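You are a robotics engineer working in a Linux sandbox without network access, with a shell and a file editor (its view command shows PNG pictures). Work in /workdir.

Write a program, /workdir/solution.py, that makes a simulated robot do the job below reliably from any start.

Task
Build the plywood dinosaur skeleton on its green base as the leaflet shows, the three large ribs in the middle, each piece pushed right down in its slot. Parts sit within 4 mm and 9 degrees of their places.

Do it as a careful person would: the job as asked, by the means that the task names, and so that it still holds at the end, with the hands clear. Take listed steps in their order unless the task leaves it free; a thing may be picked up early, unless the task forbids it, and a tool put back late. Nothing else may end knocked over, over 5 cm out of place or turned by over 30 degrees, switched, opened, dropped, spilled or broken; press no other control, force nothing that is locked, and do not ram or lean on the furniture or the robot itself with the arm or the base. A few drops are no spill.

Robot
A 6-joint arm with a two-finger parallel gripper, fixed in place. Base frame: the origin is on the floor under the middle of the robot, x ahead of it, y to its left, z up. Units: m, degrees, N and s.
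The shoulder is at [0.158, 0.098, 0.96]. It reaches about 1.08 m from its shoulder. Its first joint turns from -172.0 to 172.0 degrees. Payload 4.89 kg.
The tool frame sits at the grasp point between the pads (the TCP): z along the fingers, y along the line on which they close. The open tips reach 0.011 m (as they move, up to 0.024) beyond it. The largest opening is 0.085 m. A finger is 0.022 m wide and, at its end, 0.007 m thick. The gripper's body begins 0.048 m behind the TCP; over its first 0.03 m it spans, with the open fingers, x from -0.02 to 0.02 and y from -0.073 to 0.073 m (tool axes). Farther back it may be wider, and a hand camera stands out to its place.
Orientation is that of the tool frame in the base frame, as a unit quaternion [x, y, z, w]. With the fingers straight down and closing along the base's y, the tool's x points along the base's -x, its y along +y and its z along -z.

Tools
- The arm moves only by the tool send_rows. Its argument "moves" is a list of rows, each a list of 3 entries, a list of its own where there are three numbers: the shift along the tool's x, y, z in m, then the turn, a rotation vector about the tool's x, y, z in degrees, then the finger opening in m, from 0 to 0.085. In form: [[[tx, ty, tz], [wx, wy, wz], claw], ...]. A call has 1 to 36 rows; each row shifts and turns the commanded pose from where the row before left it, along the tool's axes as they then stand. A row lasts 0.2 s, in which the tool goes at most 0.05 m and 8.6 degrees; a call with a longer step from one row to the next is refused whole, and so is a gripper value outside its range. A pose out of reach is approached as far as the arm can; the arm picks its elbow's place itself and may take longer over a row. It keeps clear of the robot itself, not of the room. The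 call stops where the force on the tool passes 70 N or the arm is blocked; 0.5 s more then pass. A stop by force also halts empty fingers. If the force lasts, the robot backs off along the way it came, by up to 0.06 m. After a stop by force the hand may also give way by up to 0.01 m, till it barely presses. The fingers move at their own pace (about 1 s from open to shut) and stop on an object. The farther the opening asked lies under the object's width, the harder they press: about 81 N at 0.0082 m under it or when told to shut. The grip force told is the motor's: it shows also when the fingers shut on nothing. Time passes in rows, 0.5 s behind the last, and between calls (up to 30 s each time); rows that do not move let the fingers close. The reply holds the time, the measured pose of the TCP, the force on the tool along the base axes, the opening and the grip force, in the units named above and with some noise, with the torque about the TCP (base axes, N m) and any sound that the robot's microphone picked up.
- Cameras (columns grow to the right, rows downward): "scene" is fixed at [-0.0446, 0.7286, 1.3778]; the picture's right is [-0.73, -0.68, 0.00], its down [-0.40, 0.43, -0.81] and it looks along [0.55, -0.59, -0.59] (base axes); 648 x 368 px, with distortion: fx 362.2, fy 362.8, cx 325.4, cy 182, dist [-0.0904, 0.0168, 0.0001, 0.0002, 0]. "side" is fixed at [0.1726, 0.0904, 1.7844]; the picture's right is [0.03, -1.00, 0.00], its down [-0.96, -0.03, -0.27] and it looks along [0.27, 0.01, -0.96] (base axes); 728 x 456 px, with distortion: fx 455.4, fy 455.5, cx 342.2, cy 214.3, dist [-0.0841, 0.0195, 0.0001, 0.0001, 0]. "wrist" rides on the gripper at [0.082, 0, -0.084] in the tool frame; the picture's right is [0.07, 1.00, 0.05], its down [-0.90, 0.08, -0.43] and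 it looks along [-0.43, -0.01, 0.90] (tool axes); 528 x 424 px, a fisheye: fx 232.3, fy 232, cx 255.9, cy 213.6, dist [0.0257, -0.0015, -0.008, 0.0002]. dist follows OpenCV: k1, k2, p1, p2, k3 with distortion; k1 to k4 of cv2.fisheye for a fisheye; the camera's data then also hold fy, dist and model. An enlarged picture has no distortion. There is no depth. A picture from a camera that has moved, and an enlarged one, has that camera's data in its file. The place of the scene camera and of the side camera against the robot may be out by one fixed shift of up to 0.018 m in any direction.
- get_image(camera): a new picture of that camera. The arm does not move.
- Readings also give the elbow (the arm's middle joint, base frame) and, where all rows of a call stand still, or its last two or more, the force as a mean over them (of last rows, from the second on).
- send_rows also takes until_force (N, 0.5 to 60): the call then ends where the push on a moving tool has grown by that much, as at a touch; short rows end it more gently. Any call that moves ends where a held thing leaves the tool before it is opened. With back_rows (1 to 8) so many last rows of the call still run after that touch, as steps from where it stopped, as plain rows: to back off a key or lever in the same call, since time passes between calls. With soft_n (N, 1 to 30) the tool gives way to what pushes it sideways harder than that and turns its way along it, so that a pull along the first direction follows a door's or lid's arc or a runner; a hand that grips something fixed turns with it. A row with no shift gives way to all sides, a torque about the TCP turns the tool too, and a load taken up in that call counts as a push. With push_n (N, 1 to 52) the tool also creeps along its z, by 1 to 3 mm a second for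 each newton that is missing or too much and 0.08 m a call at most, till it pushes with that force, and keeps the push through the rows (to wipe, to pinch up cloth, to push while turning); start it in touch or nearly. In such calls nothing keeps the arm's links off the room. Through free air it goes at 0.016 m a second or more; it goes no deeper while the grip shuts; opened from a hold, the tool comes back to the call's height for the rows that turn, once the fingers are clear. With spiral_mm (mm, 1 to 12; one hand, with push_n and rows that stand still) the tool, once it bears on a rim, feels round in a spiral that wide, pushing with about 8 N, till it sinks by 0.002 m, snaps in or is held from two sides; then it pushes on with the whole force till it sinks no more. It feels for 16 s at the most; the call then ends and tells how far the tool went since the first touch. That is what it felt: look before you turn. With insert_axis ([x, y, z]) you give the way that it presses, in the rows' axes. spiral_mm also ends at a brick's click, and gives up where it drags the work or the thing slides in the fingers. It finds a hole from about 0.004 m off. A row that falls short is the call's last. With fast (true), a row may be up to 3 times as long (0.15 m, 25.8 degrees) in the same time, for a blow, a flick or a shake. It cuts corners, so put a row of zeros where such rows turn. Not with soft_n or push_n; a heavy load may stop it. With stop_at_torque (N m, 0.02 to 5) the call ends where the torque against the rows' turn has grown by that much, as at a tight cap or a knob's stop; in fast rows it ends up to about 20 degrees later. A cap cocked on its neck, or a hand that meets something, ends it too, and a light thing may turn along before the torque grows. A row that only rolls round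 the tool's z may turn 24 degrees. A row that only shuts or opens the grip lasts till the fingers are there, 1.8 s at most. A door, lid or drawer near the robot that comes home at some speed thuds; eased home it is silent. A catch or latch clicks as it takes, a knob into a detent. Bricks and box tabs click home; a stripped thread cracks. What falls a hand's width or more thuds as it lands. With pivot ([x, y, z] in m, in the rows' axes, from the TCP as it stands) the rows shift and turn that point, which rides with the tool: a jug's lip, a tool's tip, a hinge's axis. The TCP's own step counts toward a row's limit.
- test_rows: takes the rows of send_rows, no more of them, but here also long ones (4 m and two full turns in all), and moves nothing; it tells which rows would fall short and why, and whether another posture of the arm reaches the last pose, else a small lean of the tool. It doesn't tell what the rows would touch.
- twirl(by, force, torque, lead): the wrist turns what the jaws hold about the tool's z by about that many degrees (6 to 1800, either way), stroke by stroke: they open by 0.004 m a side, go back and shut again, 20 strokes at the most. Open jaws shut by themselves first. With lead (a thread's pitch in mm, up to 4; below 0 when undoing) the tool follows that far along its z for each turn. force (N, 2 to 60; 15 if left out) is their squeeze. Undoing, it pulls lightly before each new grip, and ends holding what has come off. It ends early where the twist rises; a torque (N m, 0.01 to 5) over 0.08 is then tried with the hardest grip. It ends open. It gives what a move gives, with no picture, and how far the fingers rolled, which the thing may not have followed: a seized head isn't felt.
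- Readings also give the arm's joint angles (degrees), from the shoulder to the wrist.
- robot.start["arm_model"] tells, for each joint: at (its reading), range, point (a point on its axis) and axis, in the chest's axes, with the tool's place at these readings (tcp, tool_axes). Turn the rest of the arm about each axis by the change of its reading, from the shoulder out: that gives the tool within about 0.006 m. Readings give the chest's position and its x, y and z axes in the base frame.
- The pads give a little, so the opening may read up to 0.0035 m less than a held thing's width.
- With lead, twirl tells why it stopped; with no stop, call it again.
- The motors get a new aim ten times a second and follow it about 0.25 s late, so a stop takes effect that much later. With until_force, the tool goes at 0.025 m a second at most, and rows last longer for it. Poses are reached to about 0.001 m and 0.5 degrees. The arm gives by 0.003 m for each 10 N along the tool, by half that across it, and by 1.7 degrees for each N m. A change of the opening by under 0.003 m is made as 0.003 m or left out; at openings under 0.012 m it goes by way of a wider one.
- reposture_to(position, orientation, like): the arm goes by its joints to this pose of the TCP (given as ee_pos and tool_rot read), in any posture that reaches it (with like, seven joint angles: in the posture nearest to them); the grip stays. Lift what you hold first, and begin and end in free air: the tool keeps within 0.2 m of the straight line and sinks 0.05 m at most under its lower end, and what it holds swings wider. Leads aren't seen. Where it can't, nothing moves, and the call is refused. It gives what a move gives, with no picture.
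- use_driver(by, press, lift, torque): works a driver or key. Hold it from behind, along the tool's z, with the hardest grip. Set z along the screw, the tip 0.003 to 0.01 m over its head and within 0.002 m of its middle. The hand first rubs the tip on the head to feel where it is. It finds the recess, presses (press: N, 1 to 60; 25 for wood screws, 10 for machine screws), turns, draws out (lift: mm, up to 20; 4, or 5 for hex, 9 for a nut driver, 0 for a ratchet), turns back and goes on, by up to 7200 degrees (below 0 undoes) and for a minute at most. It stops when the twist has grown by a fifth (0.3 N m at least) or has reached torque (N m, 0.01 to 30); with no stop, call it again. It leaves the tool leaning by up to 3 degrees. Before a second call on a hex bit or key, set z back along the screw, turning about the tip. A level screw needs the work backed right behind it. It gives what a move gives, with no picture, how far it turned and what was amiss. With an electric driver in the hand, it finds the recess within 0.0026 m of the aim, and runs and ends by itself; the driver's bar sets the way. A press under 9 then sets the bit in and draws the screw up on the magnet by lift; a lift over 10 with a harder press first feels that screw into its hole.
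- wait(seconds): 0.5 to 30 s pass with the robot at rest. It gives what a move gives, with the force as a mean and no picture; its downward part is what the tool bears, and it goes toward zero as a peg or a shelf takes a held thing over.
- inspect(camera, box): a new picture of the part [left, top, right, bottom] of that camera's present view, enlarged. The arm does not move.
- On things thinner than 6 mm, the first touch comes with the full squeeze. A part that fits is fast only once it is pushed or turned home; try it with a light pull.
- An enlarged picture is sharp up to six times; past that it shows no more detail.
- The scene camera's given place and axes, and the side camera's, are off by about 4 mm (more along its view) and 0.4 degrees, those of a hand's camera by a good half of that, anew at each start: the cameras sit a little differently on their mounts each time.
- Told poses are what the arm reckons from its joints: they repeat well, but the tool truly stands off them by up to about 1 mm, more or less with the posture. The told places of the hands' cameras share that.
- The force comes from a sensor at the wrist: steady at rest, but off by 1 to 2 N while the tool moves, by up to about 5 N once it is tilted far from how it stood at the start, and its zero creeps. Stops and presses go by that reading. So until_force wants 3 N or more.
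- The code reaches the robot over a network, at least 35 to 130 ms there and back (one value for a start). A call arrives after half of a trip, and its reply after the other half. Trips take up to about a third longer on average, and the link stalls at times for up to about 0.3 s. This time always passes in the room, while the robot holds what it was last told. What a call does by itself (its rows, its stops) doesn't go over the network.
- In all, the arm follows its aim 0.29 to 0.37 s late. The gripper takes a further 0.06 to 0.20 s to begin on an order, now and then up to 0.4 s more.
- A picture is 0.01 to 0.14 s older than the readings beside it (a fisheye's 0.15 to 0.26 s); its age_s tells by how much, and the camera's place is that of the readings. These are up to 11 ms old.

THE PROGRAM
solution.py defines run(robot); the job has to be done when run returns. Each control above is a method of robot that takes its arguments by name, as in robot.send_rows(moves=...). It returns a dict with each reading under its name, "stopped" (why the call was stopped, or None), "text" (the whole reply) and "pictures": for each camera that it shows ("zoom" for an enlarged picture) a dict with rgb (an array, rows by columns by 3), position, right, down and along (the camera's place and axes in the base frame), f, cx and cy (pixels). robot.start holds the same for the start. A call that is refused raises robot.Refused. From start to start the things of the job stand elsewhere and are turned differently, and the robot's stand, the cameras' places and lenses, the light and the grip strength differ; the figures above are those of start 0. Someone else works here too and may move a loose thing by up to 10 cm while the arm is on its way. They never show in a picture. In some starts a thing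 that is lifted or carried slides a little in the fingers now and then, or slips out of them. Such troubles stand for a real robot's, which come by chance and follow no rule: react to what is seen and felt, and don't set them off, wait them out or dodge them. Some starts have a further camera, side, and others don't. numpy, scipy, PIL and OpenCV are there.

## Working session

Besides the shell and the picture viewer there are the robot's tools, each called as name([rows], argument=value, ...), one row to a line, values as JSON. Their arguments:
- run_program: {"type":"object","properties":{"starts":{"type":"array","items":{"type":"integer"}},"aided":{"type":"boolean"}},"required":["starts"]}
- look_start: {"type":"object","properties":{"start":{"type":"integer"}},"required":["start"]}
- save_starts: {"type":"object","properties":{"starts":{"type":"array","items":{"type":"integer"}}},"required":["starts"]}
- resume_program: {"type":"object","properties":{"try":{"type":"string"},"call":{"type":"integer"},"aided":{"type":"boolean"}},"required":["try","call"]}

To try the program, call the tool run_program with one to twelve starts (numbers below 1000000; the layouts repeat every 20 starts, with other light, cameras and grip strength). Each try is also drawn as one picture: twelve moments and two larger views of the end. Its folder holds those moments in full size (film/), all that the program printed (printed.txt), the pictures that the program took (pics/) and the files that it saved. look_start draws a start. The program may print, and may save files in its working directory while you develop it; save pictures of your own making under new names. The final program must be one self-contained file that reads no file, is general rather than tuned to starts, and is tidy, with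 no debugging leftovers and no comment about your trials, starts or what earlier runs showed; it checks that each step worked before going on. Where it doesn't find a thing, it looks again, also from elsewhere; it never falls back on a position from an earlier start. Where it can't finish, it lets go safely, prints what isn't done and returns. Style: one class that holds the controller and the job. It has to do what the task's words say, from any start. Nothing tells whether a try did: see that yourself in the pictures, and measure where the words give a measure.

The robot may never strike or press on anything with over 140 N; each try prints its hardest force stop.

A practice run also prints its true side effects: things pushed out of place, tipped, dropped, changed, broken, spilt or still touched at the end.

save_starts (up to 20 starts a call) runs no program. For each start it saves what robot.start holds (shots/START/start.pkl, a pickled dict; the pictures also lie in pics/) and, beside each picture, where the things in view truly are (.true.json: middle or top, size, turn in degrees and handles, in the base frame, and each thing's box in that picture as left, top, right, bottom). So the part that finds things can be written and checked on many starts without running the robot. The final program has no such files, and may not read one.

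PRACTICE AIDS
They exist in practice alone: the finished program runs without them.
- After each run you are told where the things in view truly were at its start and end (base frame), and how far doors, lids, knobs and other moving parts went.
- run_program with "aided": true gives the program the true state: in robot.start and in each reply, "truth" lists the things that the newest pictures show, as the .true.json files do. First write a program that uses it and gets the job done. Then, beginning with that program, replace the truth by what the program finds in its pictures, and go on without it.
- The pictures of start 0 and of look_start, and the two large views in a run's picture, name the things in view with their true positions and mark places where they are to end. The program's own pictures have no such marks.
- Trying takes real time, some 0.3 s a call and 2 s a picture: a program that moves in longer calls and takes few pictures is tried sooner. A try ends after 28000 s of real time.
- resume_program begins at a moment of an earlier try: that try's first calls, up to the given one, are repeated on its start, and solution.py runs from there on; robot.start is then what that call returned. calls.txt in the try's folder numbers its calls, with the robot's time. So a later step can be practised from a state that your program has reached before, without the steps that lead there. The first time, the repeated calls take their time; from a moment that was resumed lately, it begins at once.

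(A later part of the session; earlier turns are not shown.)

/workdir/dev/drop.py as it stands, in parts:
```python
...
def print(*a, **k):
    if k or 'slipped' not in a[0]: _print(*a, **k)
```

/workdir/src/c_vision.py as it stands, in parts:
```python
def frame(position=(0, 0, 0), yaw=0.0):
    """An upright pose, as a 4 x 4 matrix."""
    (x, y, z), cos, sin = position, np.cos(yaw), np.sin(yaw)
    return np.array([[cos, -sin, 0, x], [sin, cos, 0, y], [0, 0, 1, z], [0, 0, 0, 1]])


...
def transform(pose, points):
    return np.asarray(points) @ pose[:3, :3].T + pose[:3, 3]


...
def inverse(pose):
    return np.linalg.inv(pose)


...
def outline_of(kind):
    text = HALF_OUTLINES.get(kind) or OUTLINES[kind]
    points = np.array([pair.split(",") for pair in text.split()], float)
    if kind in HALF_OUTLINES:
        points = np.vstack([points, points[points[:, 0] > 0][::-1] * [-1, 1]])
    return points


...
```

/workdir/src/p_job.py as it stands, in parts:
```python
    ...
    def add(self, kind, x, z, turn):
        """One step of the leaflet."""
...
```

View /workdir/dev/a.png

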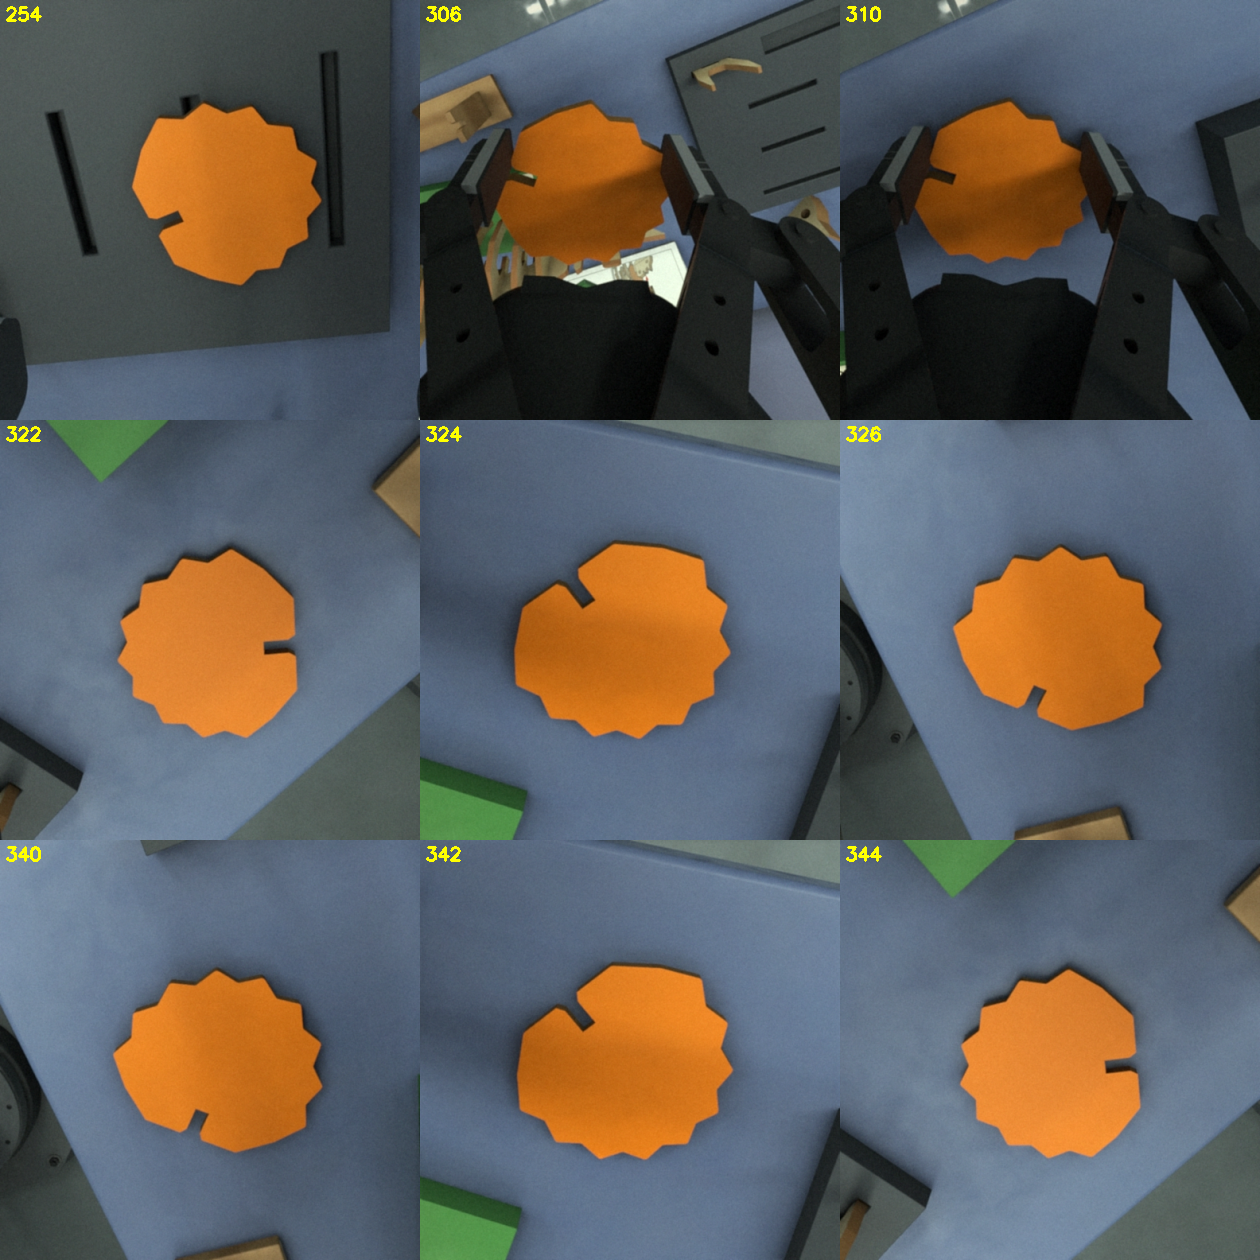

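```bash
cd /workdir && cat > dev/judge.py <<'E'
# judge.py < lines "start: x y z yaw ; ..." (mm) in the order of the truth list, the base last
import sys,numpy as np
sys.path.insert(0,'/workdir'); import solution as S
K=['small leg frame','large leg frame']+['large rib']*3+['small rib']*2+['tail bone']*3+['neck frill','horn piece','skull','backbone']
for l in sys.stdin:
    if ':' not in l: continue
    n,t=l.split(':'); R=np.array([r.split() for r in t.split(';')],float); assert R.shape==(15,4),R.shape
    b=R[-1]; P=S.transform(S.inverse(S.frame(b[:3],b[3]*S.DEG)),R[:-1,:3]); k=np.linalg.norm((P[0]-P[1])[:2])/132
    T=[];A=[];used=set()
    for kind,p,r in zip(K,P,R):
        o=S.outline_of(kind); m=(o.min(0)+o.max(0))/2
        s=min((s for s in S.STEPS if s[0]==kind),key=lambda s:abs(s[1]*k-p[0])); used.add(s)
        T.append([s[1]+m[0]*(s[3]==0),0,s[2]+m[1]-8]); per=180 if s[3] else 360
        A.append(abs((r[3]-b[3]-s[3]+per/2)%per-per/2))
    T=np.array(T); k=(T[:,0]@P[:,0])/(T[:,0]@T[:,0]); E=np.linalg.norm(P-k*T,axis=1)
    print(n,'scale %.3f'%k,'seats',len(used),'worst %.1f mm (%s)'%(E.max(),K[E.argmax()]),'worst turn %.0f'%max(A))
E
python3 dev/judge.py <<'E'
120: 454 292 795 42;539 199 800 42;483 261 832 43;497 246 835 43;511 230 836 42;468 277 837 42;525 215 844 42;557 179 842 42;573 163 831 42;588 146 820 42;438 311 850 42;406 345 869 42;400 352 840 -47;497 245 825 -48;497 246 745 -48
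121: 403 546 791 41;483 453 796 41;430 515 827 -139;443 500 830 41;456 484 831 41;416 531 832 -139;470 469 839 41;500 433 837 41;515 417 827 41;529 399 816 41;387 565 845 41;358 599 863 -139;352 605 835 -49;444 499 820 -49;443 500 743 -49
122: 415 416 794 24;465 302 799 24;431 378 831 -156;440 359 834 -156;448 340 835 -156;423 397 836 -156;456 321 843 -156;475 278 841 23;484 257 830 24;494 236 819 24;405 439 849 24;387 481 868 -156;383 489 839 -66;440 358 824 -66;440 359 745 -66
123: 359 308 790 66;474 257 795 66;397 291 827 66;416 283 830 66;435 274 831 66;378 299 832 66;454 266 839 66;498 247 837 66;519 237 826 66;540 228 815 66;337 318 845 67;294 337 864 66;286 340 835 -23;417 282 820 -24;416 282 741 -24
124: 494 135 808 16;531 4 813 16;507 91 848 16;513 69 851 16;519 47 852 16;501 113 853 16;525 25 861 15;540 -25 859 16;546 -49 848 16;553 -73 835 16;487 161 868 16;473 210 888 16;470 219 857 -74;513 68 840 -74;513 69 754 -74
125: 447 529 800 34;528 411 806 34;474 490 842 -145;487 470 846 -145;501 451 847 34;461 509 848 -145;514 431 856 34;545 387 854 34;560 365 842 34;575 344 829 35;431 552 863 35;401 595 884 -146;396 604 852 -56;488 469 834 -56;488 470 745 -56
E
```

```text
120 scale -0.925 seats 12 worst 243.8 mm (horn piece) worst turn 1
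121 scale -0.900 seats 12 worst 236.6 mm (horn piece) worst turn 0
122 scale -0.915 seats 12 worst 241.5 mm (horn piece) worst turn 1
123 scale -0.920 seats 12 worst 242.2 mm (horn piece) worst turn 1
124 scale -1.006 seats 12 worst 264.3 mm (horn piece) worst turn 1
125 scale -1.047 seats 12 worst 274.6 mm (horn piece) worst turn 1
```

run_program(starts=[126,127,128,129,130,131,132])

```text
start 126: the program ran to its end; ended at 682 s after 376 calls; force stops 0; side effects: none; picture: runs/041_start126/film.png
truly, at the start (base frame, m): small leg frame middle [0.615, 0.358, 0.81], turned 94.0 degrees; large leg frame middle [0.675, 0.362, 0.815], turned 94.0 degrees; large rib middle [0.751, -0.286, 0.804], turned 114.0 degrees; large rib middle [0.79, -0.374, 0.804], turned 114.0 degrees; large rib middle [0.826, -0.305, 0.804], turned 114.0 degrees; small rib middle [0.696, -0.31, 0.794], turned 114.0 degrees; small rib middle [0.735, -0.399, 0.794], turned 114.0 degrees; tail bone middle [0.633, -0.319, 0.777], turned 114.0 degrees; tail bone middle [0.66, -0.379, 0.777], turned 114.0 degrees; tail bone middle [0.687, -0.44, 0.777], turned 114.0 degrees; neck frill middle [0.554, 0.354, 0.795], turned 94.0 degrees; horn piece middle [0.498, 0.288, 0.783], turned 94.0 degrees; dinosaur skull middle [0.458, 0.494, 0.772], turned -8.0 degrees; dinosaur backbone middle [0.546, -0.026, 0.8], turned -76.0 degrees; backbone holder middle [0.546, -0.025, 0.79], turned -76.0 degrees
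truly, at the end (base frame, m): small leg frame middle [0.697, 0.098, 0.809], turned 1.0 degrees; large leg frame middle [0.699, -0.035, 0.814], turned 1.0 degrees; large rib middle [0.698, 0.054, 0.848], turned 1.0 degrees; large rib middle [0.698, 0.032, 0.851], turned 1.0 degrees; large rib middle [0.699, 0.01, 0.852], turned 1.0 degrees; small rib middle [0.697, 0.076, 0.853], turned 1.0 degrees; small rib middle [0.699, -0.012, 0.861], turned 1.0 degrees; tail bone middle [0.7, -0.063, 0.858], turned 1.0 degrees; tail bone middle [0.7, -0.087, 0.847], turned 1.0 degrees; tail bone middle [0.701, -0.111, 0.835], turned 2.0 degrees; neck frill middle [0.697, 0.125, 0.867], turned 1.0 degrees; horn piece middle [0.695, 0.174, 0.887], turned -179.0 degrees; dinosaur skull middle [0.695, 0.183, 0.857], turned -89.0 degrees; dinosaur backbone middle [0.698, 0.031, 0.84], turned -89.0 degrees; leaflet middle [0.91, 0.096, 0.888], turned -80.0 degrees; skeleton base middle [0.698, 0.032, 0.757], turned -89.0 degrees
The large leg frame slipped out of the fingers.

start 127: the program ran to its end; ended at 564 s after 303 calls; force stops 0; side effects: none; picture: runs/041_start127/film.png
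truly, at the start (base frame, m): small leg frame middle [0.147, 0.708, 0.797], turned 132.0 degrees; large leg frame middle [0.194, 0.75, 0.802], turned 132.0 degrees; large rib middle [0.637, 0.304, 0.79], turned 137.0 degrees; large rib middle [0.711, 0.235, 0.79], turned 137.0 degrees; large rib middle [0.717, 0.316, 0.79], turned 137.0 degrees; small rib middle [0.594, 0.258, 0.78], turned 137.0 degrees; small rib middle [0.668, 0.189, 0.78], turned 137.0 degrees; tail bone middle [0.537, 0.225, 0.762], turned 137.0 degrees; tail bone middle [0.588, 0.177, 0.762], turned 137.0 degrees; tail bone middle [0.639, 0.13, 0.762], turned 137.0 degrees; neck frill middle [0.1, 0.666, 0.781], turned 132.0 degrees; horn piece middle [0.097, 0.575, 0.769], turned 132.0 degrees; dinosaur skull middle [0.303, 0.859, 0.758], turned 164.0 degrees; dinosaur backbone middle [0.312, 0.39, 0.787], turned -35.0 degrees; skeleton base middle [0.419, 0.5, 0.741], turned -39.0 degrees; backbone holder middle [0.311, 0.391, 0.777], turned -35.0 degrees
truly, at the end (base frame, m): small leg frame middle [0.364, 0.544, 0.796], turned 51.0 degrees; large leg frame middle [0.473, 0.457, 0.801], turned 51.0 degrees; large rib middle [0.4, 0.515, 0.836], turned 51.0 degrees; large rib middle [0.418, 0.501, 0.84], turned 52.0 degrees; large rib middle [0.437, 0.486, 0.841], turned 51.0 degrees; small rib middle [0.382, 0.53, 0.842], turned 52.0 degrees; small rib middle [0.455, 0.472, 0.85], turned 51.0 degrees; tail bone middle [0.496, 0.439, 0.848], turned 51.0 degrees; tail bone middle [0.515, 0.423, 0.836], turned 51.0 degrees; tail bone middle [0.535, 0.408, 0.823], turned 51.0 degrees; neck frill middle [0.343, 0.561, 0.857], turned 51.0 degrees; horn piece middle [0.303, 0.594, 0.878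], turned -129.0 degrees; dinosaur skull middle [0.295, 0.599, 0.846], turned -39.0 degrees; dinosaur backbone middle [0.419, 0.5, 0.829], turned -39.0 degrees; skeleton base middle [0.419, 0.501, 0.741], turned -39.0 degrees; leaflet middle [0.541, 0.68, 0.864], turned -46.0 degrees

start 128: the program ran to its end; ended at 572 s after 306 calls; force stops 0; side effects: none; picture: runs/041_start128/film.png
truly, at the start (base frame, m): small leg frame middle [0.381, 0.687, 0.795], turned 114.0 degrees; large leg frame middle [0.437, 0.712, 0.8], turned 114.0 degrees; large rib middle [0.745, 0.096, 0.788], turned 130.0 degrees; large rib middle [0.809, 0.02, 0.788], turned 130.0 degrees; large rib middle [0.824, 0.098, 0.788], turned 130.0 degrees; small rib middle [0.698, 0.056, 0.778], turned 130.0 degrees; small rib middle [0.762, -0.019, 0.778], turned 130.0 degrees; tail bone middle [0.639, 0.03, 0.761], turned 130.0 degrees; tail bone middle [0.683, -0.021, 0.761], turned 130.0 degrees; tail bone middle [0.727, -0.073, 0.761], turned 130.0 degrees; neck frill middle [0.325, 0.662, 0.78], turned 114.0 degrees; horn piece middle [0.295, 0.579, 0.768], turned 114.0 degrees; dinosaur skull middle [0.515, 0.566, 0.757], turned -85.0 degrees; dinosaur backbone middle [0.399, 0.323, 0.785], turned -47.0 degrees; skeleton base middle [0.558, 0.343, 0.741], turned -41.0 degrees; backbone holder middle [0.398, 0.324, 0.775], turned -47.0 degrees
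truly, at the end (base frame, m): small leg frame middle [0.508, 0.388, 0.793], turned 49.0 degrees; large leg frame middle [0.61, 0.298, 0.799], turned 49.0 degrees; large rib middle [0.542, 0.358, 0.833], turned 49.0 degrees; large rib middle [0.559, 0.343, 0.836], turned 49.0 degrees; large rib middle [0.576, 0.328, 0.837], turned 49.0 degrees; small rib middle [0.525, 0.373, 0.838], turned 49.0 degrees; small rib middle [0.593, 0.314, 0.847], turned 49.0 degrees; tail bone middle [0.631, 0.28, 0.844], turned 48.0 degrees; tail bone middle [0.65, 0.264, 0.833], turned 49.0 degrees; tail bone middle [0.668, 0.247, 0.821], turned 49.0 degrees; neck frill middle [0.488, 0.405, 0.853], turned 49.0 degrees; horn piece middle [0.45, 0.439, 0.873], turned 49.0 degrees; dinosaur skull middle [0.443, 0.445, 0.842], turned -41.0 degrees; dinosaur backbone middle [0.559, 0.343, 0.826], turned -41.0 degrees; skeleton base middle [0.558, 0.343, 0.741], turned -41.0 degrees; leaflet middle [0.769, 0.48, 0.873], turned -56.0 degrees

start 129: the program ran to its end; ended at 737 s after 383 calls; force stops 0; side effects: none; picture: runs/041_start129/film.png
truly, at the start (base frame, m): small leg frame middle [0.294, 0.597, 0.806], turned 118.0 degrees; large leg frame middle [0.348, 0.626, 0.811], turned 118.0 degrees; large rib middle [0.651, 0.073, 0.8], turned 154.0 degrees; large rib middle [0.74, 0.03, 0.8], turned 154.0 degrees; large rib middle [0.722, 0.107, 0.8], turned 154.0 degrees; small rib middle [0.625, 0.018, 0.789], turned 154.0 degrees; small rib middle [0.713, -0.025, 0.789], turned 154.0 degrees; tail bone middle [0.582, -0.029, 0.773], turned 154.0 degrees; tail bone middle [0.642, -0.059, 0.773], turned 154.0 degrees; tail bone middle [0.703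, -0.088, 0.773], turned 154.0 degrees; neck frill middle [0.24, 0.568, 0.791], turned 118.0 degrees; horn piece middle [0.216, 0.483, 0.779], turned 118.0 degrees; dinosaur skull middle [0.096, 0.677, 0.768], turned -120.0 degrees; dinosaur backbone middle [0.33, 0.256, 0.796], turned -48.0 degrees; leg holder middle [0.267, 0.582, 0.752], turned -62.0 degrees; backbone holder middle [0.329, 0.257, 0.786], turned -48.0 degrees
truly, at the end (base frame, m): small leg frame middle [0.439, 0.381, 0.805], turned 42.0 degrees; large leg frame middle [0.529, 0.28, 0.81], turned 41.0 degrees; large rib middle [0.469, 0.347, 0.844], turned 42.0 degrees; large rib middle [0.484, 0.331, 0.847], turned 42.0 degrees; large rib middle [0.499, 0.314, 0.849], turned 41.0 degrees; small rib middle [0.454, 0.364, 0.849], turned 42.0 degrees; small rib middle [0.514, 0.297, 0.858], turned 42.0 degrees; tail bone middle [0.548, 0.259, 0.855], turned 42.0 degrees; tail bone middle [0.565, 0.241, 0.844], turned 42.0 degrees; tail bone middle [0.581, 0.223, 0.832], turned 42.0 degrees; neck frill middle [0.422, 0.401, 0.864], turned 42.0 degrees; horn piece middle [0.388, 0.438, 0.884], turned 42.0 degrees; dinosaur skull middle [0.382, 0.445, 0.853], turned -48.0 degrees; dinosaur backbone middle [0.485, 0.33, 0.837], turned -48.0 degrees; skeleton base middle [0.484, 0.331, 0.752], turned -49.0 degrees; leaflet middle [0.668, 0.474, 0.867], turned -52.0 degrees
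The large leg frame slipped out of the fingers.
The large leg frame slipped out of the fingers.

start 130: the program ran to its end; ended at 541 s after 302 calls; force stops 0; side effects: none; picture: runs/041_start130/film.png
truly, at the start (base frame, m): small leg frame middle [0.105, 0.695, 0.803], turned 155.0 degrees; large leg frame middle [0.129, 0.746, 0.808], turned 155.0 degrees; large rib middle [0.584, 0.36, 0.798], turned 140.0 degrees; large rib middle [0.653, 0.302, 0.798], turned 140.0 degrees; large rib middle [0.655, 0.374, 0.798], turned 140.0 degrees; small rib middle [0.548, 0.317, 0.788], turned 140.0 degrees; small rib middle [0.617, 0.259, 0.788], turned 140.0 degrees; tail bone middle [0.499, 0.285, 0.773], turned 140.0 degrees; tail bone middle [0.546, 0.245, 0.773], turned 140.0 degrees; tail bone middle [0.593, 0.205, 0.773], turned 140.0 degrees; neck frill middle [0.081, 0.644, 0.79], turned 155.0 degrees; horn piece middle [0.109, 0.568, 0.779], turned 155.0 degrees; dinosaur skull middle [0.264, 0.821, 0.769], turned -150.0 degrees; dinosaur backbone middle [0.283, 0.388, 0.794], turned -34.0 degrees; rib holder middle [0.6, 0.31, 0.754], turned -40.0 degrees
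truly, at the end (base frame, m): small leg frame middle [0.338, 0.57, 0.802], turned 31.0 degrees; large leg frame middle [0.401, 0.463, 0.807], turned 30.0 degrees; large rib middle [0.359, 0.534, 0.839], turned -149.0 degrees; large rib middle [0.369, 0.517, 0.842], turned -149.0 degrees; large rib middle [0.38, 0.499, 0.843], turned -149.0 degrees; small rib middle [0.348, 0.552, 0.844], turned -149.0 degrees; small rib middle [0.39, 0.481, 0.851], turned -149.0 degrees; tail bone middle [0.414, 0.44, 0.849], turned -149.0 degrees; tail bone middle [0.426, 0.421, 0.838], turned -150.0 degrees; tail bone middle [0.437, 0.401, 0.827], turned -149.0 degrees; neck frill middle [0.325, 0.591, 0.857], turned 31.0 degrees; horn piece middle [0.302, 0.63, 0.875], turned -149.0 degrees; dinosaur skull middle [0.297, 0.638, 0.847], turned -59.0 degrees; dinosaur backbone middle [0.37, 0.516, 0.832], turned -59.0 degrees; skeleton base middle [0.369, 0.516, 0.754], turned -60.0 degrees; leaflet middle [0.525, 0.688, 0.884], turned -40.0 degrees

start 131: the program ran to its end; ended at 668 s after 396 calls; force stops 0; side effects: none; picture: runs/041_start131/film.png
truly, at the start (base frame, m): small leg frame middle [0.482, 0.555, 0.79], turned 117.0 degrees; large leg frame middle [0.532, 0.579, 0.795], turned 117.0 degrees; large rib middle [0.68, -0.091, 0.784], turned 90.0 degrees; large rib middle [0.679, -0.18, 0.784], turned 90.0 degrees; large rib middle [0.735, -0.136, 0.784], turned 90.0 degrees; small rib middle [0.624, -0.091, 0.775], turned 90.0 degrees; small rib middle [0.624, -0.18, 0.775], turned 90.0 degrees; tail bone middle [0.569, -0.074, 0.76], turned 90.0 degrees; tail bone middle [0.568, -0.135, 0.76], turned 90.0 degrees; tail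 bone middle [0.568, -0.196, 0.76], turned 90.0 degrees; neck frill middle [0.432, 0.53, 0.776], turned 117.0 degrees; horn piece middle [0.408, 0.454, 0.766], turned 117.0 degrees; dinosaur skull middle [0.284, 0.416, 0.756], turned -37.0 degrees; dinosaur backbone middle [0.393, 0.113, 0.781], turned -68.0 degrees; leg holder middle [0.457, 0.542, 0.741], turned -63.0 degrees; skeleton base middle [0.51, 0.189, 0.741], turned -81.0 degrees
truly, at the end (base frame, m): small leg frame middle [0.501, 0.249, 0.789], turned 9.0 degrees; large leg frame middle [0.52, 0.128, 0.794], turned 9.0 degrees; large rib middle [0.507, 0.209, 0.825], turned -171.0 degrees; large rib middle [0.511, 0.189, 0.828], turned 9.0 degrees; large rib middle [0.514, 0.169, 0.829], turned 9.0 degrees; small rib middle [0.505, 0.229, 0.83], turned -171.0 degrees; small rib middle [0.517, 0.149, 0.837], turned 9.0 degrees; tail bone middle [0.524, 0.103, 0.835], turned 9.0 degrees; tail bone middle [0.528, 0.081, 0.825], turned 9.0 degrees; tail bone middle [0.531, 0.059, 0.814], turned 9.0 degrees; neck frill middle [0.498, 0.273, 0.843], turned 9.0 degrees; horn piece middle [0.491, 0.318, 0.861], turned -171.0 degrees; dinosaur skull middle [0.489, 0.326, 0.833], turned -81.0 degrees; dinosaur backbone middle [0.511, 0.188, 0.818], turned -81.0 degrees; skeleton base middle [0.511, 0.189, 0.741], turned -81.0 degrees; leaflet middle [0.735, 0.232, 0.862], turned -66.0 degrees
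The tail bone slipped out of the fingers.

start 132: the program ran to its end; ended at 700 s after 369 calls; force stops 0; side effects: none; picture: runs/041_start132/film.png
truly, at the start (base frame, m): small leg frame middle [0.183, 0.526, 0.807], turned 143.0 degrees; large leg frame middle [0.217, 0.572, 0.812], turned 143.0 degrees; large rib middle [0.673, 0.181, 0.801], turned 115.0 degrees; large rib middle [0.711, 0.098, 0.801], turned 115.0 degrees; large rib middle [0.744, 0.163, 0.801], turned 115.0 degrees; small rib middle [0.621, 0.157, 0.792], turned 115.0 degrees; small rib middle [0.66, 0.074, 0.792], turned 115.0 degrees; tail bone middle [0.562, 0.149, 0.776], turned 115.0 degrees; tail bone middle [0.589, 0.092, 0.776], turned 115.0 degrees; tail bone middle [0.615, 0.035, 0.776], turned 115.0 degrees; neck frill middle [0.149, 0.481, 0.793], turned 143.0 degrees; horn piece middle [0.162, 0.4, 0.782], turned 143.0 degrees; dinosaur skull middle [0.24, 0.656, 0.772], turned 139.0 degrees; dinosaur backbone middle [0.299, 0.211, 0.798], turned -44.0 degrees; rib holder middle [0.666, 0.128, 0.757], turned -65.0 degrees; backbone holder middle [0.298, 0.211, 0.789], turned -44.0 degrees
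truly, at the end (base frame, m): small leg frame middle [0.359, 0.386, 0.806], turned 33.0 degrees; large leg frame middle [0.428, 0.281, 0.811], turned -147.0 degrees; large rib middle [0.382, 0.351, 0.843], turned 33.0 degrees; large rib middle [0.394, 0.334, 0.846], turned 33.0 degrees; large rib middle [0.405, 0.316, 0.847], turned 33.0 degrees; small rib middle [0.371, 0.368, 0.848], turned -146.0 degrees; small rib middle [0.417, 0.299, 0.855], turned 34.0 degrees; tail bone middle [0.443, 0.259, 0.853], turned 33.0 degrees; tail bone middle [0.455, 0.24, 0.843], turned 34.0 degrees; tail bone middle [0.468, 0.221, 0.831], turned 34.0 degrees; neck frill middle [0.345, 0.406, 0.861], turned 34.0 degrees; horn piece middle [0.32, 0.445, 0.88], turned -147.0 degrees; dinosaur skull middle [0.315, 0.452, 0.851], turned -57.0 degrees; dinosaur backbone middle [0.394, 0.333, 0.836], turned -56.0 degrees; skeleton base middle [0.394, 0.334, 0.757], turned -57.0 degrees; leaflet middle [0.544, 0.519, 0.88], turned -41.0 degrees
The large leg frame slipped out of the fingers.
```

```bash
cd /workdir && sed -i 's/S.frame(b\[:3\],b\[3\]\*S.DEG)/S.frame(b[:3],(b[3]+180)*S.DEG)/' dev/judge.py && cat > dev/ends.txt <<'E'
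120: 454 292 795 42;539 199 800 42;483 261 832 43;497 246 835 43;511 230 836 42;468 277 837 42;525 215 844 42;557 179 842 42;573 163 831 42;588 146 820 42;438 311 850 42;406 345 869 42;400 352 840 -47;497 245 825 -48;497 246 745 -48
121: 403 546 791 41;483 453 796 41;430 515 827 -139;443 500 830 41;456 484 831 41;416 531 832 -139;470 469 839 41;500 433 837 41;515 417 827 41;529 399 816 41;387 565 845 41;358 599 863 -139;352 605 835 -49;444 499 820 -49;443 500 743 -49
122: 415 416 794 24;465 302 799 24;431 378 831 -156;440 359 834 -156;448 340 835 -156;423 397 836 -156;456 321 843 -156;475 278 841 23;484 257 830 24;494 236 819 24;405 439 849 24;387 481 868 -156;383 489 839 -66;440 358 824 -66;440 359 745 -66
123: 359 308 790 66;474 257 795 66;397 291 827 66;416 283 830 66;435 274 831 66;378 299 832 66;454 266 839 66;498 247 837 66;519 237 826 66;540 228 815 66;337 318 845 67;294 337 864 66;286 340 835 -23;417 282 820 -24;416 282 741 -24
124: 494 135 808 16;531 4 813 16;507 91 848 16;513 69 851 16;519 47 852 16;501 113 853 16;525 25 861 15;540 -25 859 16;546 -49 848 16;553 -73 835 16;487 161 868 16;473 210 888 16;470 219 857 -74;513 68 840 -74;513 69 754 -74
125: 447 529 800 34;528 411 806 34;474 490 842 -145;487 470 846 -145;501 451 847 34;461 509 848 -145;514 431 856 34;545 387 854 34;560 365 842 34;575 344 829 35;431 552 863 35;401 595 884 -146;396 604 852 -56;488 469 834 -56;488 470 745 -56
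126: 697 98 809 1;699 -35 814 1;698 54 848 1;698 32 851 1;699 10 852 1;697 76 853 1;699 -12 861 1;700 -63 858 1;700 -87 847 1;701 -111 835 2;697 125 867 1;695 174 887 -179;695 183 857 -89;698 31 840 -89;698 32 757 -89
127: 364 544 796 51;473 457 801 51;400 515 836 51;418 501 840 52;437 486 841 51;382 530 842 52;455 472 850 51;496 439 848 51;515 423 836 51;535 408 823 51;343 561 857 51;303 594 878 -129;295 599 846 -39;419 500 829 -39;419 501 741 -39
128: 508 388 793 49;610 298 799 49;542 358 833 49;559 343 836 49;576 328 837 49;525 373 838 49;593 314 847 49;631 280 844 48;650 264 833 49;668 247 821 49;488 405 853 49;450 439 873 49;443 445 842 -41;559 343 826 -41;558 343 741 -41
129: 439 381 805 42;529 280 810 41;469 347 844 42;484 331 847 42;499 314 849 41;454 364 849 42;514 297 858 42;548 259 855 42;565 241 844 42;581 223 832 42;422 401 864 42;388 438 884 42;382 445 853 -48;485 330 837 -48;484 331 752 -49
130: 338 570 802 31;401 463 807 30;359 534 839 -149;369 517 842 -149;380 499 843 -149;348 552 844 -149;390 481 851 -149;414 440 849 -149;426 421 838 -150;437 401 827 -149;325 591 857 31;302 630 875 -149;297 638 847 -59;370 516 832 -59;369 516 754 -60
131: 501 249 789 9;520 128 794 9;507 209 825 -171;511 189 828 9;514 169 829 9;505 229 830 -171;517 149 837 9;524 103 835 9;528 81 825 9;531 59 814 9;498 273 843 9;491 318 861 -171;489 326 833 -81;511 188 818 -81;511 189 741 -81
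132: 359 386 806 33;428 281 811 -147;382 351 843 33;394 334 846 33;405 316 847 33;371 368 848 -146;417 299 855 34;443 259 853 33;455 240 843 34;468 221 831 34;345 406 861 34;320 445 880 -147;315 452 851 -57;394 333 836 -56;394 334 757 -57
E
python3 dev/judge.py < dev/ends.txt
```

```text
120 scale 0.955 seats 14 worst 1.4 mm (small leg frame) worst turn 1
121 scale 0.930 seats 14 worst 1.5 mm (tail bone) worst turn 0
122 scale 0.945 seats 14 worst 1.4 mm (horn piece) worst turn 1
123 scale 0.950 seats 14 worst 1.4 mm (tail bone) worst turn 1
124 scale 1.039 seats 14 worst 1.3 mm (large leg frame) worst turn 1
125 scale 1.081 seats 14 worst 2.4 mm (horn piece) worst turn 1
126 scale 1.008 seats 14 worst 1.1 mm (neck frill) worst turn 1
127 scale 1.053 seats 14 worst 1.9 mm (skull) worst turn 1
128 scale 1.026 seats 14 worst 1.9 mm (skull) worst turn 1
129 scale 1.022 seats 14 worst 2.4 mm (tail bone) worst turn 1
130 scale 0.941 seats 14 worst 2.0 mm (tail bone) worst turn 1
131 scale 0.926 seats 14 worst 1.0 mm (tail bone) worst turn 0
132 scale 0.949 seats 14 worst 2.0 mm (skull) worst turn 1
```

run_program(starts=[133,134,135,136,137,138,139])

```text
start 133: the program ran to its end; ended at 619 s after 318 calls; force stops 0; side effects: none; picture: runs/042_start133/film.png
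truly, at the start (base frame, m): small leg frame middle [0.167, 0.705, 0.797], turned 129.0 degrees; large leg frame middle [0.216, 0.744, 0.803], turned 129.0 degrees; large rib middle [0.621, 0.269, 0.791], turned 149.0 degrees; large rib middle [0.707, 0.217, 0.791], turned 149.0 degrees; large rib middle [0.697, 0.297, 0.791], turned 149.0 degrees; small rib middle [0.589, 0.215, 0.78], turned 149.0 degrees; small rib middle [0.675, 0.163, 0.78], turned 149.0 degrees; tail bone middle [0.54, 0.171, 0.763], turned 149.0 degrees; tail bone middle [0.599, 0.135, 0.763], turned 149.0 degrees; tail bone middle [0.659, 0.099, 0.763], turned 149.0 degrees; neck frill middle [0.118, 0.666, 0.782], turned 129.0 degrees; horn piece middle [0.11, 0.576, 0.77], turned 129.0 degrees; dinosaur skull middle [0.256, 0.548, 0.758], turned 51.0 degrees; dinosaur backbone middle [0.351, 0.339, 0.787], turned -49.0 degrees; rib holder middle [0.648, 0.216, 0.742], turned -31.0 degrees; backbone holder middle [0.35, 0.34, 0.777], turned -49.0 degrees
truly, at the end (base frame, m): small leg frame middle [0.383, 0.52, 0.796], turned 39.0 degrees; large leg frame middle [0.471, 0.413, 0.802], turned 39.0 degrees; large rib middle [0.412, 0.484, 0.837], turned -141.0 degrees; large rib middle [0.427, 0.466, 0.84], turned 39.0 degrees; large rib middle [0.441, 0.449, 0.841], turned 39.0 degrees; small rib middle [0.398, 0.502, 0.842], turned -141.0 degrees; small rib middle [0.456, 0.431, 0.85], turned 40.0 degrees; tail bone middle [0.489, 0.39, 0.848], turned 40.0 degrees; tail bone middle [0.505, 0.371, 0.836], turned 39.0 degrees; tail bone middle [0.521, 0.351, 0.824], turned 39.0 degrees; neck frill middle [0.366, 0.541, 0.857], turned 39.0 degrees; horn piece middle [0.333, 0.581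, 0.877], turned -141.0 degrees; dinosaur skull middle [0.327, 0.588, 0.846], turned -51.0 degrees; dinosaur backbone middle [0.428, 0.466, 0.829], turned -51.0 degrees; skeleton base middle [0.427, 0.466, 0.742], turned -51.0 degrees; leaflet middle [0.549, 0.68, 0.864], turned -43.0 degrees

start 134: the program ran to its end; ended at 706 s after 442 calls; force stops 0; side effects: none; picture: runs/042_start134/film.png
truly, at the start (base frame, m): small leg frame middle [0.181, 0.674, 0.796], turned 136.0 degrees; large leg frame middle [0.224, 0.718, 0.801], turned 136.0 degrees; large rib middle [0.65, 0.266, 0.789], turned 133.0 degrees; large rib middle [0.716, 0.194, 0.789], turned 133.0 degrees; large rib middle [0.727, 0.271, 0.789], turned 133.0 degrees; small rib middle [0.606, 0.224, 0.779], turned 133.0 degrees; small rib middle [0.671, 0.153, 0.779], turned 133.0 degrees; tail bone middle [0.549, 0.197, 0.763], turned 133.0 degrees; tail bone middle [0.594, 0.148, 0.763], turned 133.0 degrees; tail bone middle [0.639, 0.099, 0.763], turned 133.0 degrees; neck frill middle [0.139, 0.631, 0.781], turned 136.0 degrees; horn piece middle [0.141, 0.544, 0.769], turned 136.0 degrees; dinosaur skull middle [0.079, 0.519, 0.758], turned 129.0 degrees; dinosaur backbone middle [0.337, 0.327, 0.786], turned -45.0 degrees; rib holder middle [0.661, 0.209, 0.743], turned -47.0 degrees; backbone holder middle [0.336, 0.327, 0.776], turned -45.0 degrees
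truly, at the end (base frame, m): small leg frame middle [0.382, 0.487, 0.794], turned 39.0 degrees; large leg frame middle [0.465, 0.384, 0.8], turned 39.0 degrees; large rib middle [0.41, 0.453, 0.834], turned 39.0 degrees; large rib middle [0.424, 0.436, 0.837], turned 39.0 degrees; large rib middle [0.438, 0.418, 0.838], turned 39.0 degrees; small rib middle [0.396, 0.47, 0.839], turned -141.0 degrees; small rib middle [0.452, 0.401, 0.847], turned 39.0 degrees; tail bone middle [0.483, 0.362, 0.844], turned 39.0 degrees; tail bone middle [0.499, 0.343, 0.833], turned 39.0 degrees; tail bone middle [0.514, 0.324, 0.821], turned 39.0 degrees; neck frill middle [0.366, 0.508, 0.853], turned 39.0 degrees; horn piece middle [0.335, 0.546, 0.873], turned 39.0 degrees; dinosaur skull middle [0.329, 0.553, 0.843], turned -51.0 degrees; dinosaur backbone middle [0.424, 0.435, 0.826], turned -51.0 degrees; skeleton base middle [0.424, 0.435, 0.743], turned -51.0 degrees; leaflet middle [0.566, 0.631, 0.875], turned -41.0 degrees

start 135: the program ran to its end; ended at 612 s after 396 calls; force stops 0; side effects: none; picture: runs/042_start135/film.png
truly, at the start (base frame, m): small leg frame middle [0.058, 0.798, 0.814], turned 141.0 degrees; large leg frame middle [0.098, 0.848, 0.82], turned 141.0 degrees; large rib middle [0.557, 0.373, 0.808], turned 157.0 degrees; large rib middle [0.652, 0.332, 0.808], turned 157.0 degrees; large rib middle [0.63, 0.412, 0.808], turned 157.0 degrees; small rib middle [0.532, 0.314, 0.797], turned 157.0 degrees; small rib middle [0.626, 0.273, 0.797], turned 157.0 degrees; tail bone middle [0.489, 0.263, 0.779], turned 157.0 degrees; tail bone middle [0.554, 0.235, 0.779], turned 157.0 degrees; tail bone middle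 [0.619, 0.207, 0.779], turned 157.0 degrees; neck frill middle [0.017, 0.748, 0.799], turned 141.0 degrees; horn piece middle [0.028, 0.656, 0.786], turned 141.0 degrees; dinosaur skull middle [0.25, 0.815, 0.775], turned 91.0 degrees; dinosaur backbone middle [0.252, 0.463, 0.804], turned -41.0 degrees; rib holder middle [0.592, 0.323, 0.758], turned -23.0 degrees; backbone holder middle [0.252, 0.463, 0.794], turned -41.0 degrees
truly, at the end (base frame, m): small leg frame middle [0.305, 0.65, 0.813], turned 37.0 degrees; large leg frame middle [0.39, 0.537, 0.819], turned 37.0 degrees; large rib middle [0.333, 0.613, 0.855], turned -143.0 degrees; large rib middle [0.347, 0.594, 0.858], turned -143.0 degrees; large rib middle [0.361, 0.575, 0.859], turned -143.0 degrees; small rib middle [0.319, 0.631, 0.86], turned -143.0 degrees; small rib middle [0.375, 0.556, 0.869], turned -143.0 degrees; tail bone middle [0.408, 0.513, 0.866], turned -143.0 degrees; tail bone middle [0.423, 0.493, 0.854], turned -143.0 degrees; tail bone middle [0.439, 0.472, 0.842], turned -143.0 degrees; neck frill middle [0.288, 0.672, 0.876], turned 37.0 degrees; horn piece middle [0.256, 0.714, 0.897], turned -143.0 degrees; dinosaur skull middle [0.25, 0.722, 0.865], turned -53.0 degrees; dinosaur backbone middle [0.348, 0.593, 0.847], turned -53.0 degrees; skeleton base middle [0.347, 0.593, 0.758], turned -53.0 degrees; leaflet middle [0.504, 0.775, 0.893], turned -39.0 degrees

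start 136: the program ran to its end; ended at 678 s after 400 calls; force stops 0; side effects: none; picture: runs/042_start136/film.png
truly, at the start (base frame, m): small leg frame middle [0.583, 0.444, 0.804], turned 101.0 degrees; large leg frame middle [0.644, 0.455, 0.81], turned 101.0 degrees; large rib middle [0.61, -0.206, 0.798], turned 90.0 degrees; large rib middle [0.61, -0.305, 0.798], turned 90.0 degrees; large rib middle [0.672, -0.256, 0.798], turned 90.0 degrees; small rib middle [0.548, -0.205, 0.787], turned 90.0 degrees; small rib middle [0.548, -0.305, 0.787], turned 90.0 degrees; tail bone middle [0.486, -0.186, 0.77], turned 90.0 degrees; tail bone middle [0.486, -0.255, 0.77], turned 90.0 degrees; tail bone middle [0.485, -0.323, 0.77], turned 90.0 degrees; neck frill middle [0.522, 0.432, 0.789], turned 101.0 degrees; horn piece middle [0.473, 0.358, 0.777], turned 101.0 degrees; dinosaur skull middle [0.379, 0.444, 0.766], turned 109.0 degrees; dinosaur backbone middle [0.457, 0.12, 0.794], turned -80.0 degrees; leg holder middle [0.553, 0.438, 0.75], turned -79.0 degrees; skeleton base middle [0.602, 0.139, 0.75], turned -74.0 degrees
truly, at the end (base frame, m): small leg frame middle [0.582, 0.204, 0.803], turned 16.0 degrees; large leg frame middle [0.62, 0.073, 0.809], turned 16.0 degrees; large rib middle [0.595, 0.16, 0.843], turned 16.0 degrees; large rib middle [0.601, 0.138, 0.846], turned 16.0 degrees; large rib middle [0.608, 0.116, 0.847], turned 16.0 degrees; small rib middle [0.589, 0.182, 0.848], turned 16.0 degrees; small rib middle [0.614, 0.094, 0.857], turned 16.0 degrees; tail bone middle [0.628, 0.045, 0.854], turned 16.0 degrees; tail bone middle [0.635, 0.021, 0.843], turned 16.0 degrees; tail bone middle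 [0.642, -0.003, 0.83], turned 16.0 degrees; neck frill middle [0.575, 0.23, 0.863], turned 16.0 degrees; horn piece middle [0.561, 0.278, 0.884], turned 16.0 degrees; dinosaur skull middle [0.558, 0.287, 0.853], turned -74.0 degrees; dinosaur backbone middle [0.602, 0.137, 0.835], turned -74.0 degrees; skeleton base middle [0.601, 0.138, 0.75], turned -74.0 degrees; leaflet middle [0.828, 0.154, 0.88], turned -85.0 degrees
The large rib slipped out of the fingers.

start 137: the program ran to its end; ended at 596 s after 316 calls; force stops 0; side effects: none; picture: runs/042_start137/film.png
truly, at the start (base frame, m): small leg frame middle [0.474, 0.519, 0.807], turned 109.0 degrees; large leg frame middle [0.535, 0.54, 0.813], turned 109.0 degrees; large rib middle [0.688, -0.11, 0.801], turned 94.0 degrees; large rib middle [0.695, -0.212, 0.801], turned 94.0 degrees; large rib middle [0.756, -0.156, 0.801], turned 94.0 degrees; small rib middle [0.625, -0.114, 0.79], turned 94.0 degrees; small rib middle [0.632, -0.216, 0.79], turned 94.0 degrees; tail bone middle [0.56, -0.1, 0.773], turned 94.0 degrees; tail bone middle [0.565, -0.17, 0.773], turned 94.0 degrees; tail bone middle [0.57, -0.239, 0.773], turned 94.0 degrees; neck frill middle [0.414, 0.499, 0.792], turned 109.0 degrees; horn piece middle [0.374, 0.416, 0.78], turned 109.0 degrees; dinosaur skull middle [0.574, 0.37, 0.768], turned -131.0 degrees; dinosaur backbone middle [0.454, 0.155, 0.797], turned -81.0 degrees; rib holder middle [0.66, -0.163, 0.752], turned -86.0 degrees
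truly, at the end (base frame, m): small leg frame middle [0.571, 0.252, 0.806], turned 8.0 degrees; large leg frame middle [0.59, 0.113, 0.812], turned 8.0 degrees; large rib middle [0.578, 0.206, 0.848], turned 8.0 degrees; large rib middle [0.581, 0.183, 0.851], turned 8.0 degrees; large rib middle [0.584, 0.16, 0.852], turned 8.0 degrees; small rib middle [0.574, 0.229, 0.853], turned -172.0 degrees; small rib middle [0.587, 0.137, 0.862], turned 8.0 degrees; tail bone middle [0.595, 0.084, 0.859], turned 8.0 degrees; tail bone middle [0.599, 0.059, 0.847], turned 8.0 degrees; tail bone middle [0.602, 0.033, 0.835], turned 9.0 degrees; neck frill middle [0.567, 0.28, 0.869], turned 9.0 degrees; horn piece middle [0.56, 0.332, 0.889], turned -172.0 degrees; dinosaur skull middle [0.558, 0.341, 0.857], turned -82.0 degrees; dinosaur backbone middle [0.581, 0.182, 0.84], turned -82.0 degrees; skeleton base middle [0.58, 0.183, 0.752], turned -82.0 degrees; leaflet middle [0.79, 0.314, 0.873], turned -78.0 degrees

start 138: the program ran to its end; ended at 550 s after 296 calls; force stops 0; side effects: none; picture: runs/042_start138/film.png
truly, at the start (base frame, m): small leg frame middle [0.385, 0.712, 0.794], turned 125.0 degrees; large leg frame middle [0.433, 0.744, 0.799], turned 125.0 degrees; large rib middle [0.768, 0.104, 0.788], turned 105.0 degrees; large rib middle [0.791, 0.015, 0.788], turned 105.0 degrees; large rib middle [0.836, 0.074, 0.788], turned 105.0 degrees; small rib middle [0.712, 0.09, 0.779], turned 105.0 degrees; small rib middle [0.736, 0.0, 0.779], turned 105.0 degrees; tail bone middle [0.652, 0.092, 0.763], turned 105.0 degrees; tail bone middle [0.668, 0.031, 0.763], turned 105.0 degrees; tail bone middle [0.684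, -0.031, 0.763], turned 105.0 degrees; neck frill middle [0.338, 0.679, 0.78], turned 125.0 degrees; horn piece middle [0.324, 0.597, 0.769], turned 125.0 degrees; dinosaur skull middle [0.343, 0.434, 0.758], turned -172.0 degrees; dinosaur backbone middle [0.477, 0.244, 0.785], turned -57.0 degrees; backbone holder middle [0.476, 0.245, 0.776], turned -57.0 degrees; skeleton base middle [0.545, 0.37, 0.743], turned -64.0 degrees
truly, at the end (base frame, m): small leg frame middle [0.518, 0.428, 0.793], turned 26.0 degrees; large leg frame middle [0.574, 0.314, 0.798], turned 26.0 degrees; large rib middle [0.537, 0.39, 0.83], turned -154.0 degrees; large rib middle [0.546, 0.371, 0.833], turned 26.0 degrees; large rib middle [0.555, 0.352, 0.834], turned 26.0 degrees; small rib middle [0.527, 0.409, 0.835], turned -154.0 degrees; small rib middle [0.565, 0.333, 0.843], turned 26.0 degrees; tail bone middle [0.586, 0.29, 0.841], turned 26.0 degrees; tail bone middle [0.597, 0.269, 0.83], turned 27.0 degrees; tail bone middle [0.607, 0.249, 0.819], turned 26.0 degrees; neck frill middle [0.506, 0.45, 0.849], turned 27.0 degrees; horn piece middle [0.485, 0.492, 0.868], turned -153.0 degrees; dinosaur skull middle [0.482, 0.5, 0.839], turned -63.0 degrees; dinosaur backbone middle [0.546, 0.37, 0.823], turned -64.0 degrees; leaflet middle [0.714, 0.474, 0.858], turned -56.0 degrees; skeleton base middle [0.546, 0.371, 0.743], turned -64.0 degrees

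start 139: the program ran to its end; ended at 632 s after 341 calls; force stops 0; side effects: none; picture: runs/042_start139/film.png
truly, at the start (base frame, m): small leg frame middle [0.226, 0.573, 0.809], turned 120.0 degrees; large leg frame middle [0.277, 0.602, 0.814], turned 120.0 degrees; large rib middle [0.772, 0.223, 0.803], turned 115.0 degrees; large rib middle [0.811, 0.138, 0.803], turned 115.0 degrees; large rib middle [0.845, 0.205, 0.803], turned 115.0 degrees; small rib middle [0.719, 0.199, 0.793], turned 115.0 degrees; small rib middle [0.758, 0.114, 0.793], turned 115.0 degrees; tail bone middle [0.659, 0.19, 0.777], turned 115.0 degrees; tail bone middle [0.685, 0.132, 0.777], turned 115.0 degrees; tail bone middle [0.712, 0.074, 0.777], turned 115.0 degrees; neck frill middle [0.175, 0.544, 0.794], turned 120.0 degrees; horn piece middle [0.154, 0.463, 0.783], turned 120.0 degrees; dinosaur skull middle [0.348, 0.368, 0.773], turned -43.0 degrees; dinosaur backbone middle [0.428, 0.209, 0.799], turned -36.0 degrees; backbone holder middle [0.427, 0.21, 0.79], turned -36.0 degrees; rib holder middle [0.765, 0.169, 0.757], turned -65.0 degrees
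truly, at the end (base frame, m): small leg frame middle [0.439, 0.406, 0.807], turned 45.0 degrees; large leg frame middle [0.531, 0.316, 0.813], turned 45.0 degrees; large rib middle [0.47, 0.376, 0.845], turned 45.0 degrees; large rib middle [0.485, 0.361, 0.848], turned 45.0 degrees; large rib middle [0.5, 0.346, 0.849], turned 45.0 degrees; small rib middle [0.454, 0.391, 0.85], turned 45.0 degrees; small rib middle [0.515, 0.331, 0.858], turned 45.0 degrees; tail bone middle [0.55, 0.296, 0.856], turned 45.0 degrees; tail bone middle [0.567, 0.28, 0.845], turned 46.0 degrees; tail bone middle [0.584, 0.263, 0.833], turned 45.0 degrees; neck frill middle [0.421, 0.424, 0.864], turned 46.0 degrees; horn piece middle [0.388, 0.457, 0.883], turned 46.0 degrees; dinosaur skull middle [0.381, 0.463, 0.854], turned -45.0 degrees; dinosaur backbone middle [0.486, 0.36, 0.838], turned -45.0 degrees; skeleton base middle [0.485, 0.361, 0.757], turned -45.0 degrees; leaflet middle [0.636, 0.528, 0.883], turned -49.0 degrees
The small leg frame slipped out of the fingers.
```

```bash
cd /workdir && cat >> dev/ends.txt <<'E'
133: 383 520 796 39;471 413 802 39;412 484 837 -141;427 466 840 39;441 449 841 39;398 502 842 -141;456 431 850 40;489 390 848 40;505 371 836 39;521 351 824 39;366 541 857 39;333 581 877 -141;327 588 846 -51;428 466 829 -51;427 466 742 -51
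134: 382 487 794 39;465 384 800 39;410 453 834 39;424 436 837 39;438 418 838 39;396 470 839 -141;452 401 847 39;483 362 844 39;499 343 833 39;514 324 821 39;366 508 853 39;335 546 873 39;329 553 843 -51;424 435 826 -51;424 435 743 -51
135: 305 650 813 37;390 537 819 37;333 613 855 -143;347 594 858 -143;361 575 859 -143;319 631 860 -143;375 556 869 -143;408 513 866 -143;423 493 854 -143;439 472 842 -143;288 672 876 37;256 714 897 -143;250 722 865 -53;348 593 847 -53;347 593 758 -53
136: 582 204 803 16;620 73 809 16;595 160 843 16;601 138 846 16;608 116 847 16;589 182 848 16;614 94 857 16;628 45 854 16;635 21 843 16;642 -3 830 16;575 230 863 16;561 278 884 16;558 287 853 -74;602 137 835 -74;601 138 750 -74
137: 571 252 806 8;590 113 812 8;578 206 848 8;581 183 851 8;584 160 852 8;574 229 853 -172;587 137 862 8;595 84 859 8;599 59 847 8;602 33 835 9;567 280 869 9;560 332 889 -172;558 341 857 -82;581 182 840 -82;580 183 752 -82
138: 518 428 793 26;574 314 798 26;537 390 830 -154;546 371 833 26;555 352 834 26;527 409 835 -154;565 333 843 26;586 290 841 26;597 269 830 27;607 249 819 26;506 450 849 27;485 492 868 -153;482 500 839 -63;546 370 823 -64;546 371 743 -64
139: 439 406 807 45;531 316 813 45;470 376 845 45;485 361 848 45;500 346 849 45;454 391 850 45;515 331 858 45;550 296 856 45;567 280 845 46;584 263 833 45;421 424 864 46;388 457 883 46;381 463 854 -45;486 360 838 -45;485 361 757 -45
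E
python3 dev/judge.py < dev/ends.txt | tail -7; for d in runs/04[012]_start*; do cmp -s $d/solution.py solution.py || echo "differs $d"; done; grep -c . runs/04[012]_start*/printed.txt | grep -v ":0"; awk '{print $4}' runs/042_start134/calls.txt | sort | uniq -c; grep -n get_image runs/042_start134/calls.txt | tail -14 | cut -d: -f2 | tr '\n' ';'
```

```text
133 scale 1.049 seats 14 worst 1.4 mm (horn piece) worst turn 1
134 scale 1.008 seats 14 worst 1.3 mm (neck frill) worst turn 0
135 scale 1.072 seats 14 worst 1.2 mm (large rib) worst turn 0
136 scale 1.034 seats 14 worst 1.1 mm (backbone) worst turn 0
137 scale 1.065 seats 14 worst 1.8 mm (tail bone) worst turn 1
138 scale 0.962 seats 14 worst 1.8 mm (horn piece) worst turn 1
139 scale 0.975 seats 14 worst 1.5 mm (skull) worst turn 1
runs/040_start125/printed.txt:2
runs/041_start126/printed.txt:1
runs/041_start129/printed.txt:2
runs/041_start131/printed.txt:1
runs/041_start132/printed.txt:1
runs/042_start136/printed.txt:1
runs/042_start139/printed.txt:1
     19 get_image
    110 inspect
    231 send_rows
     82 test_rows
22 41.1 s get_image;24 44.3 s get_image;26 47.5 s get_image;28 53.1 s get_image;30 56.3 s get_image;32 59.5 s get_image;34 62.7 s get_image;36 65.8 s get_image;293 535.9 s get_image;295 540.7 s get_image;297 545.5 s get_image;403 623.6 s get_image;405 628.4 s get_image;407 633.4 s get_image;
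```

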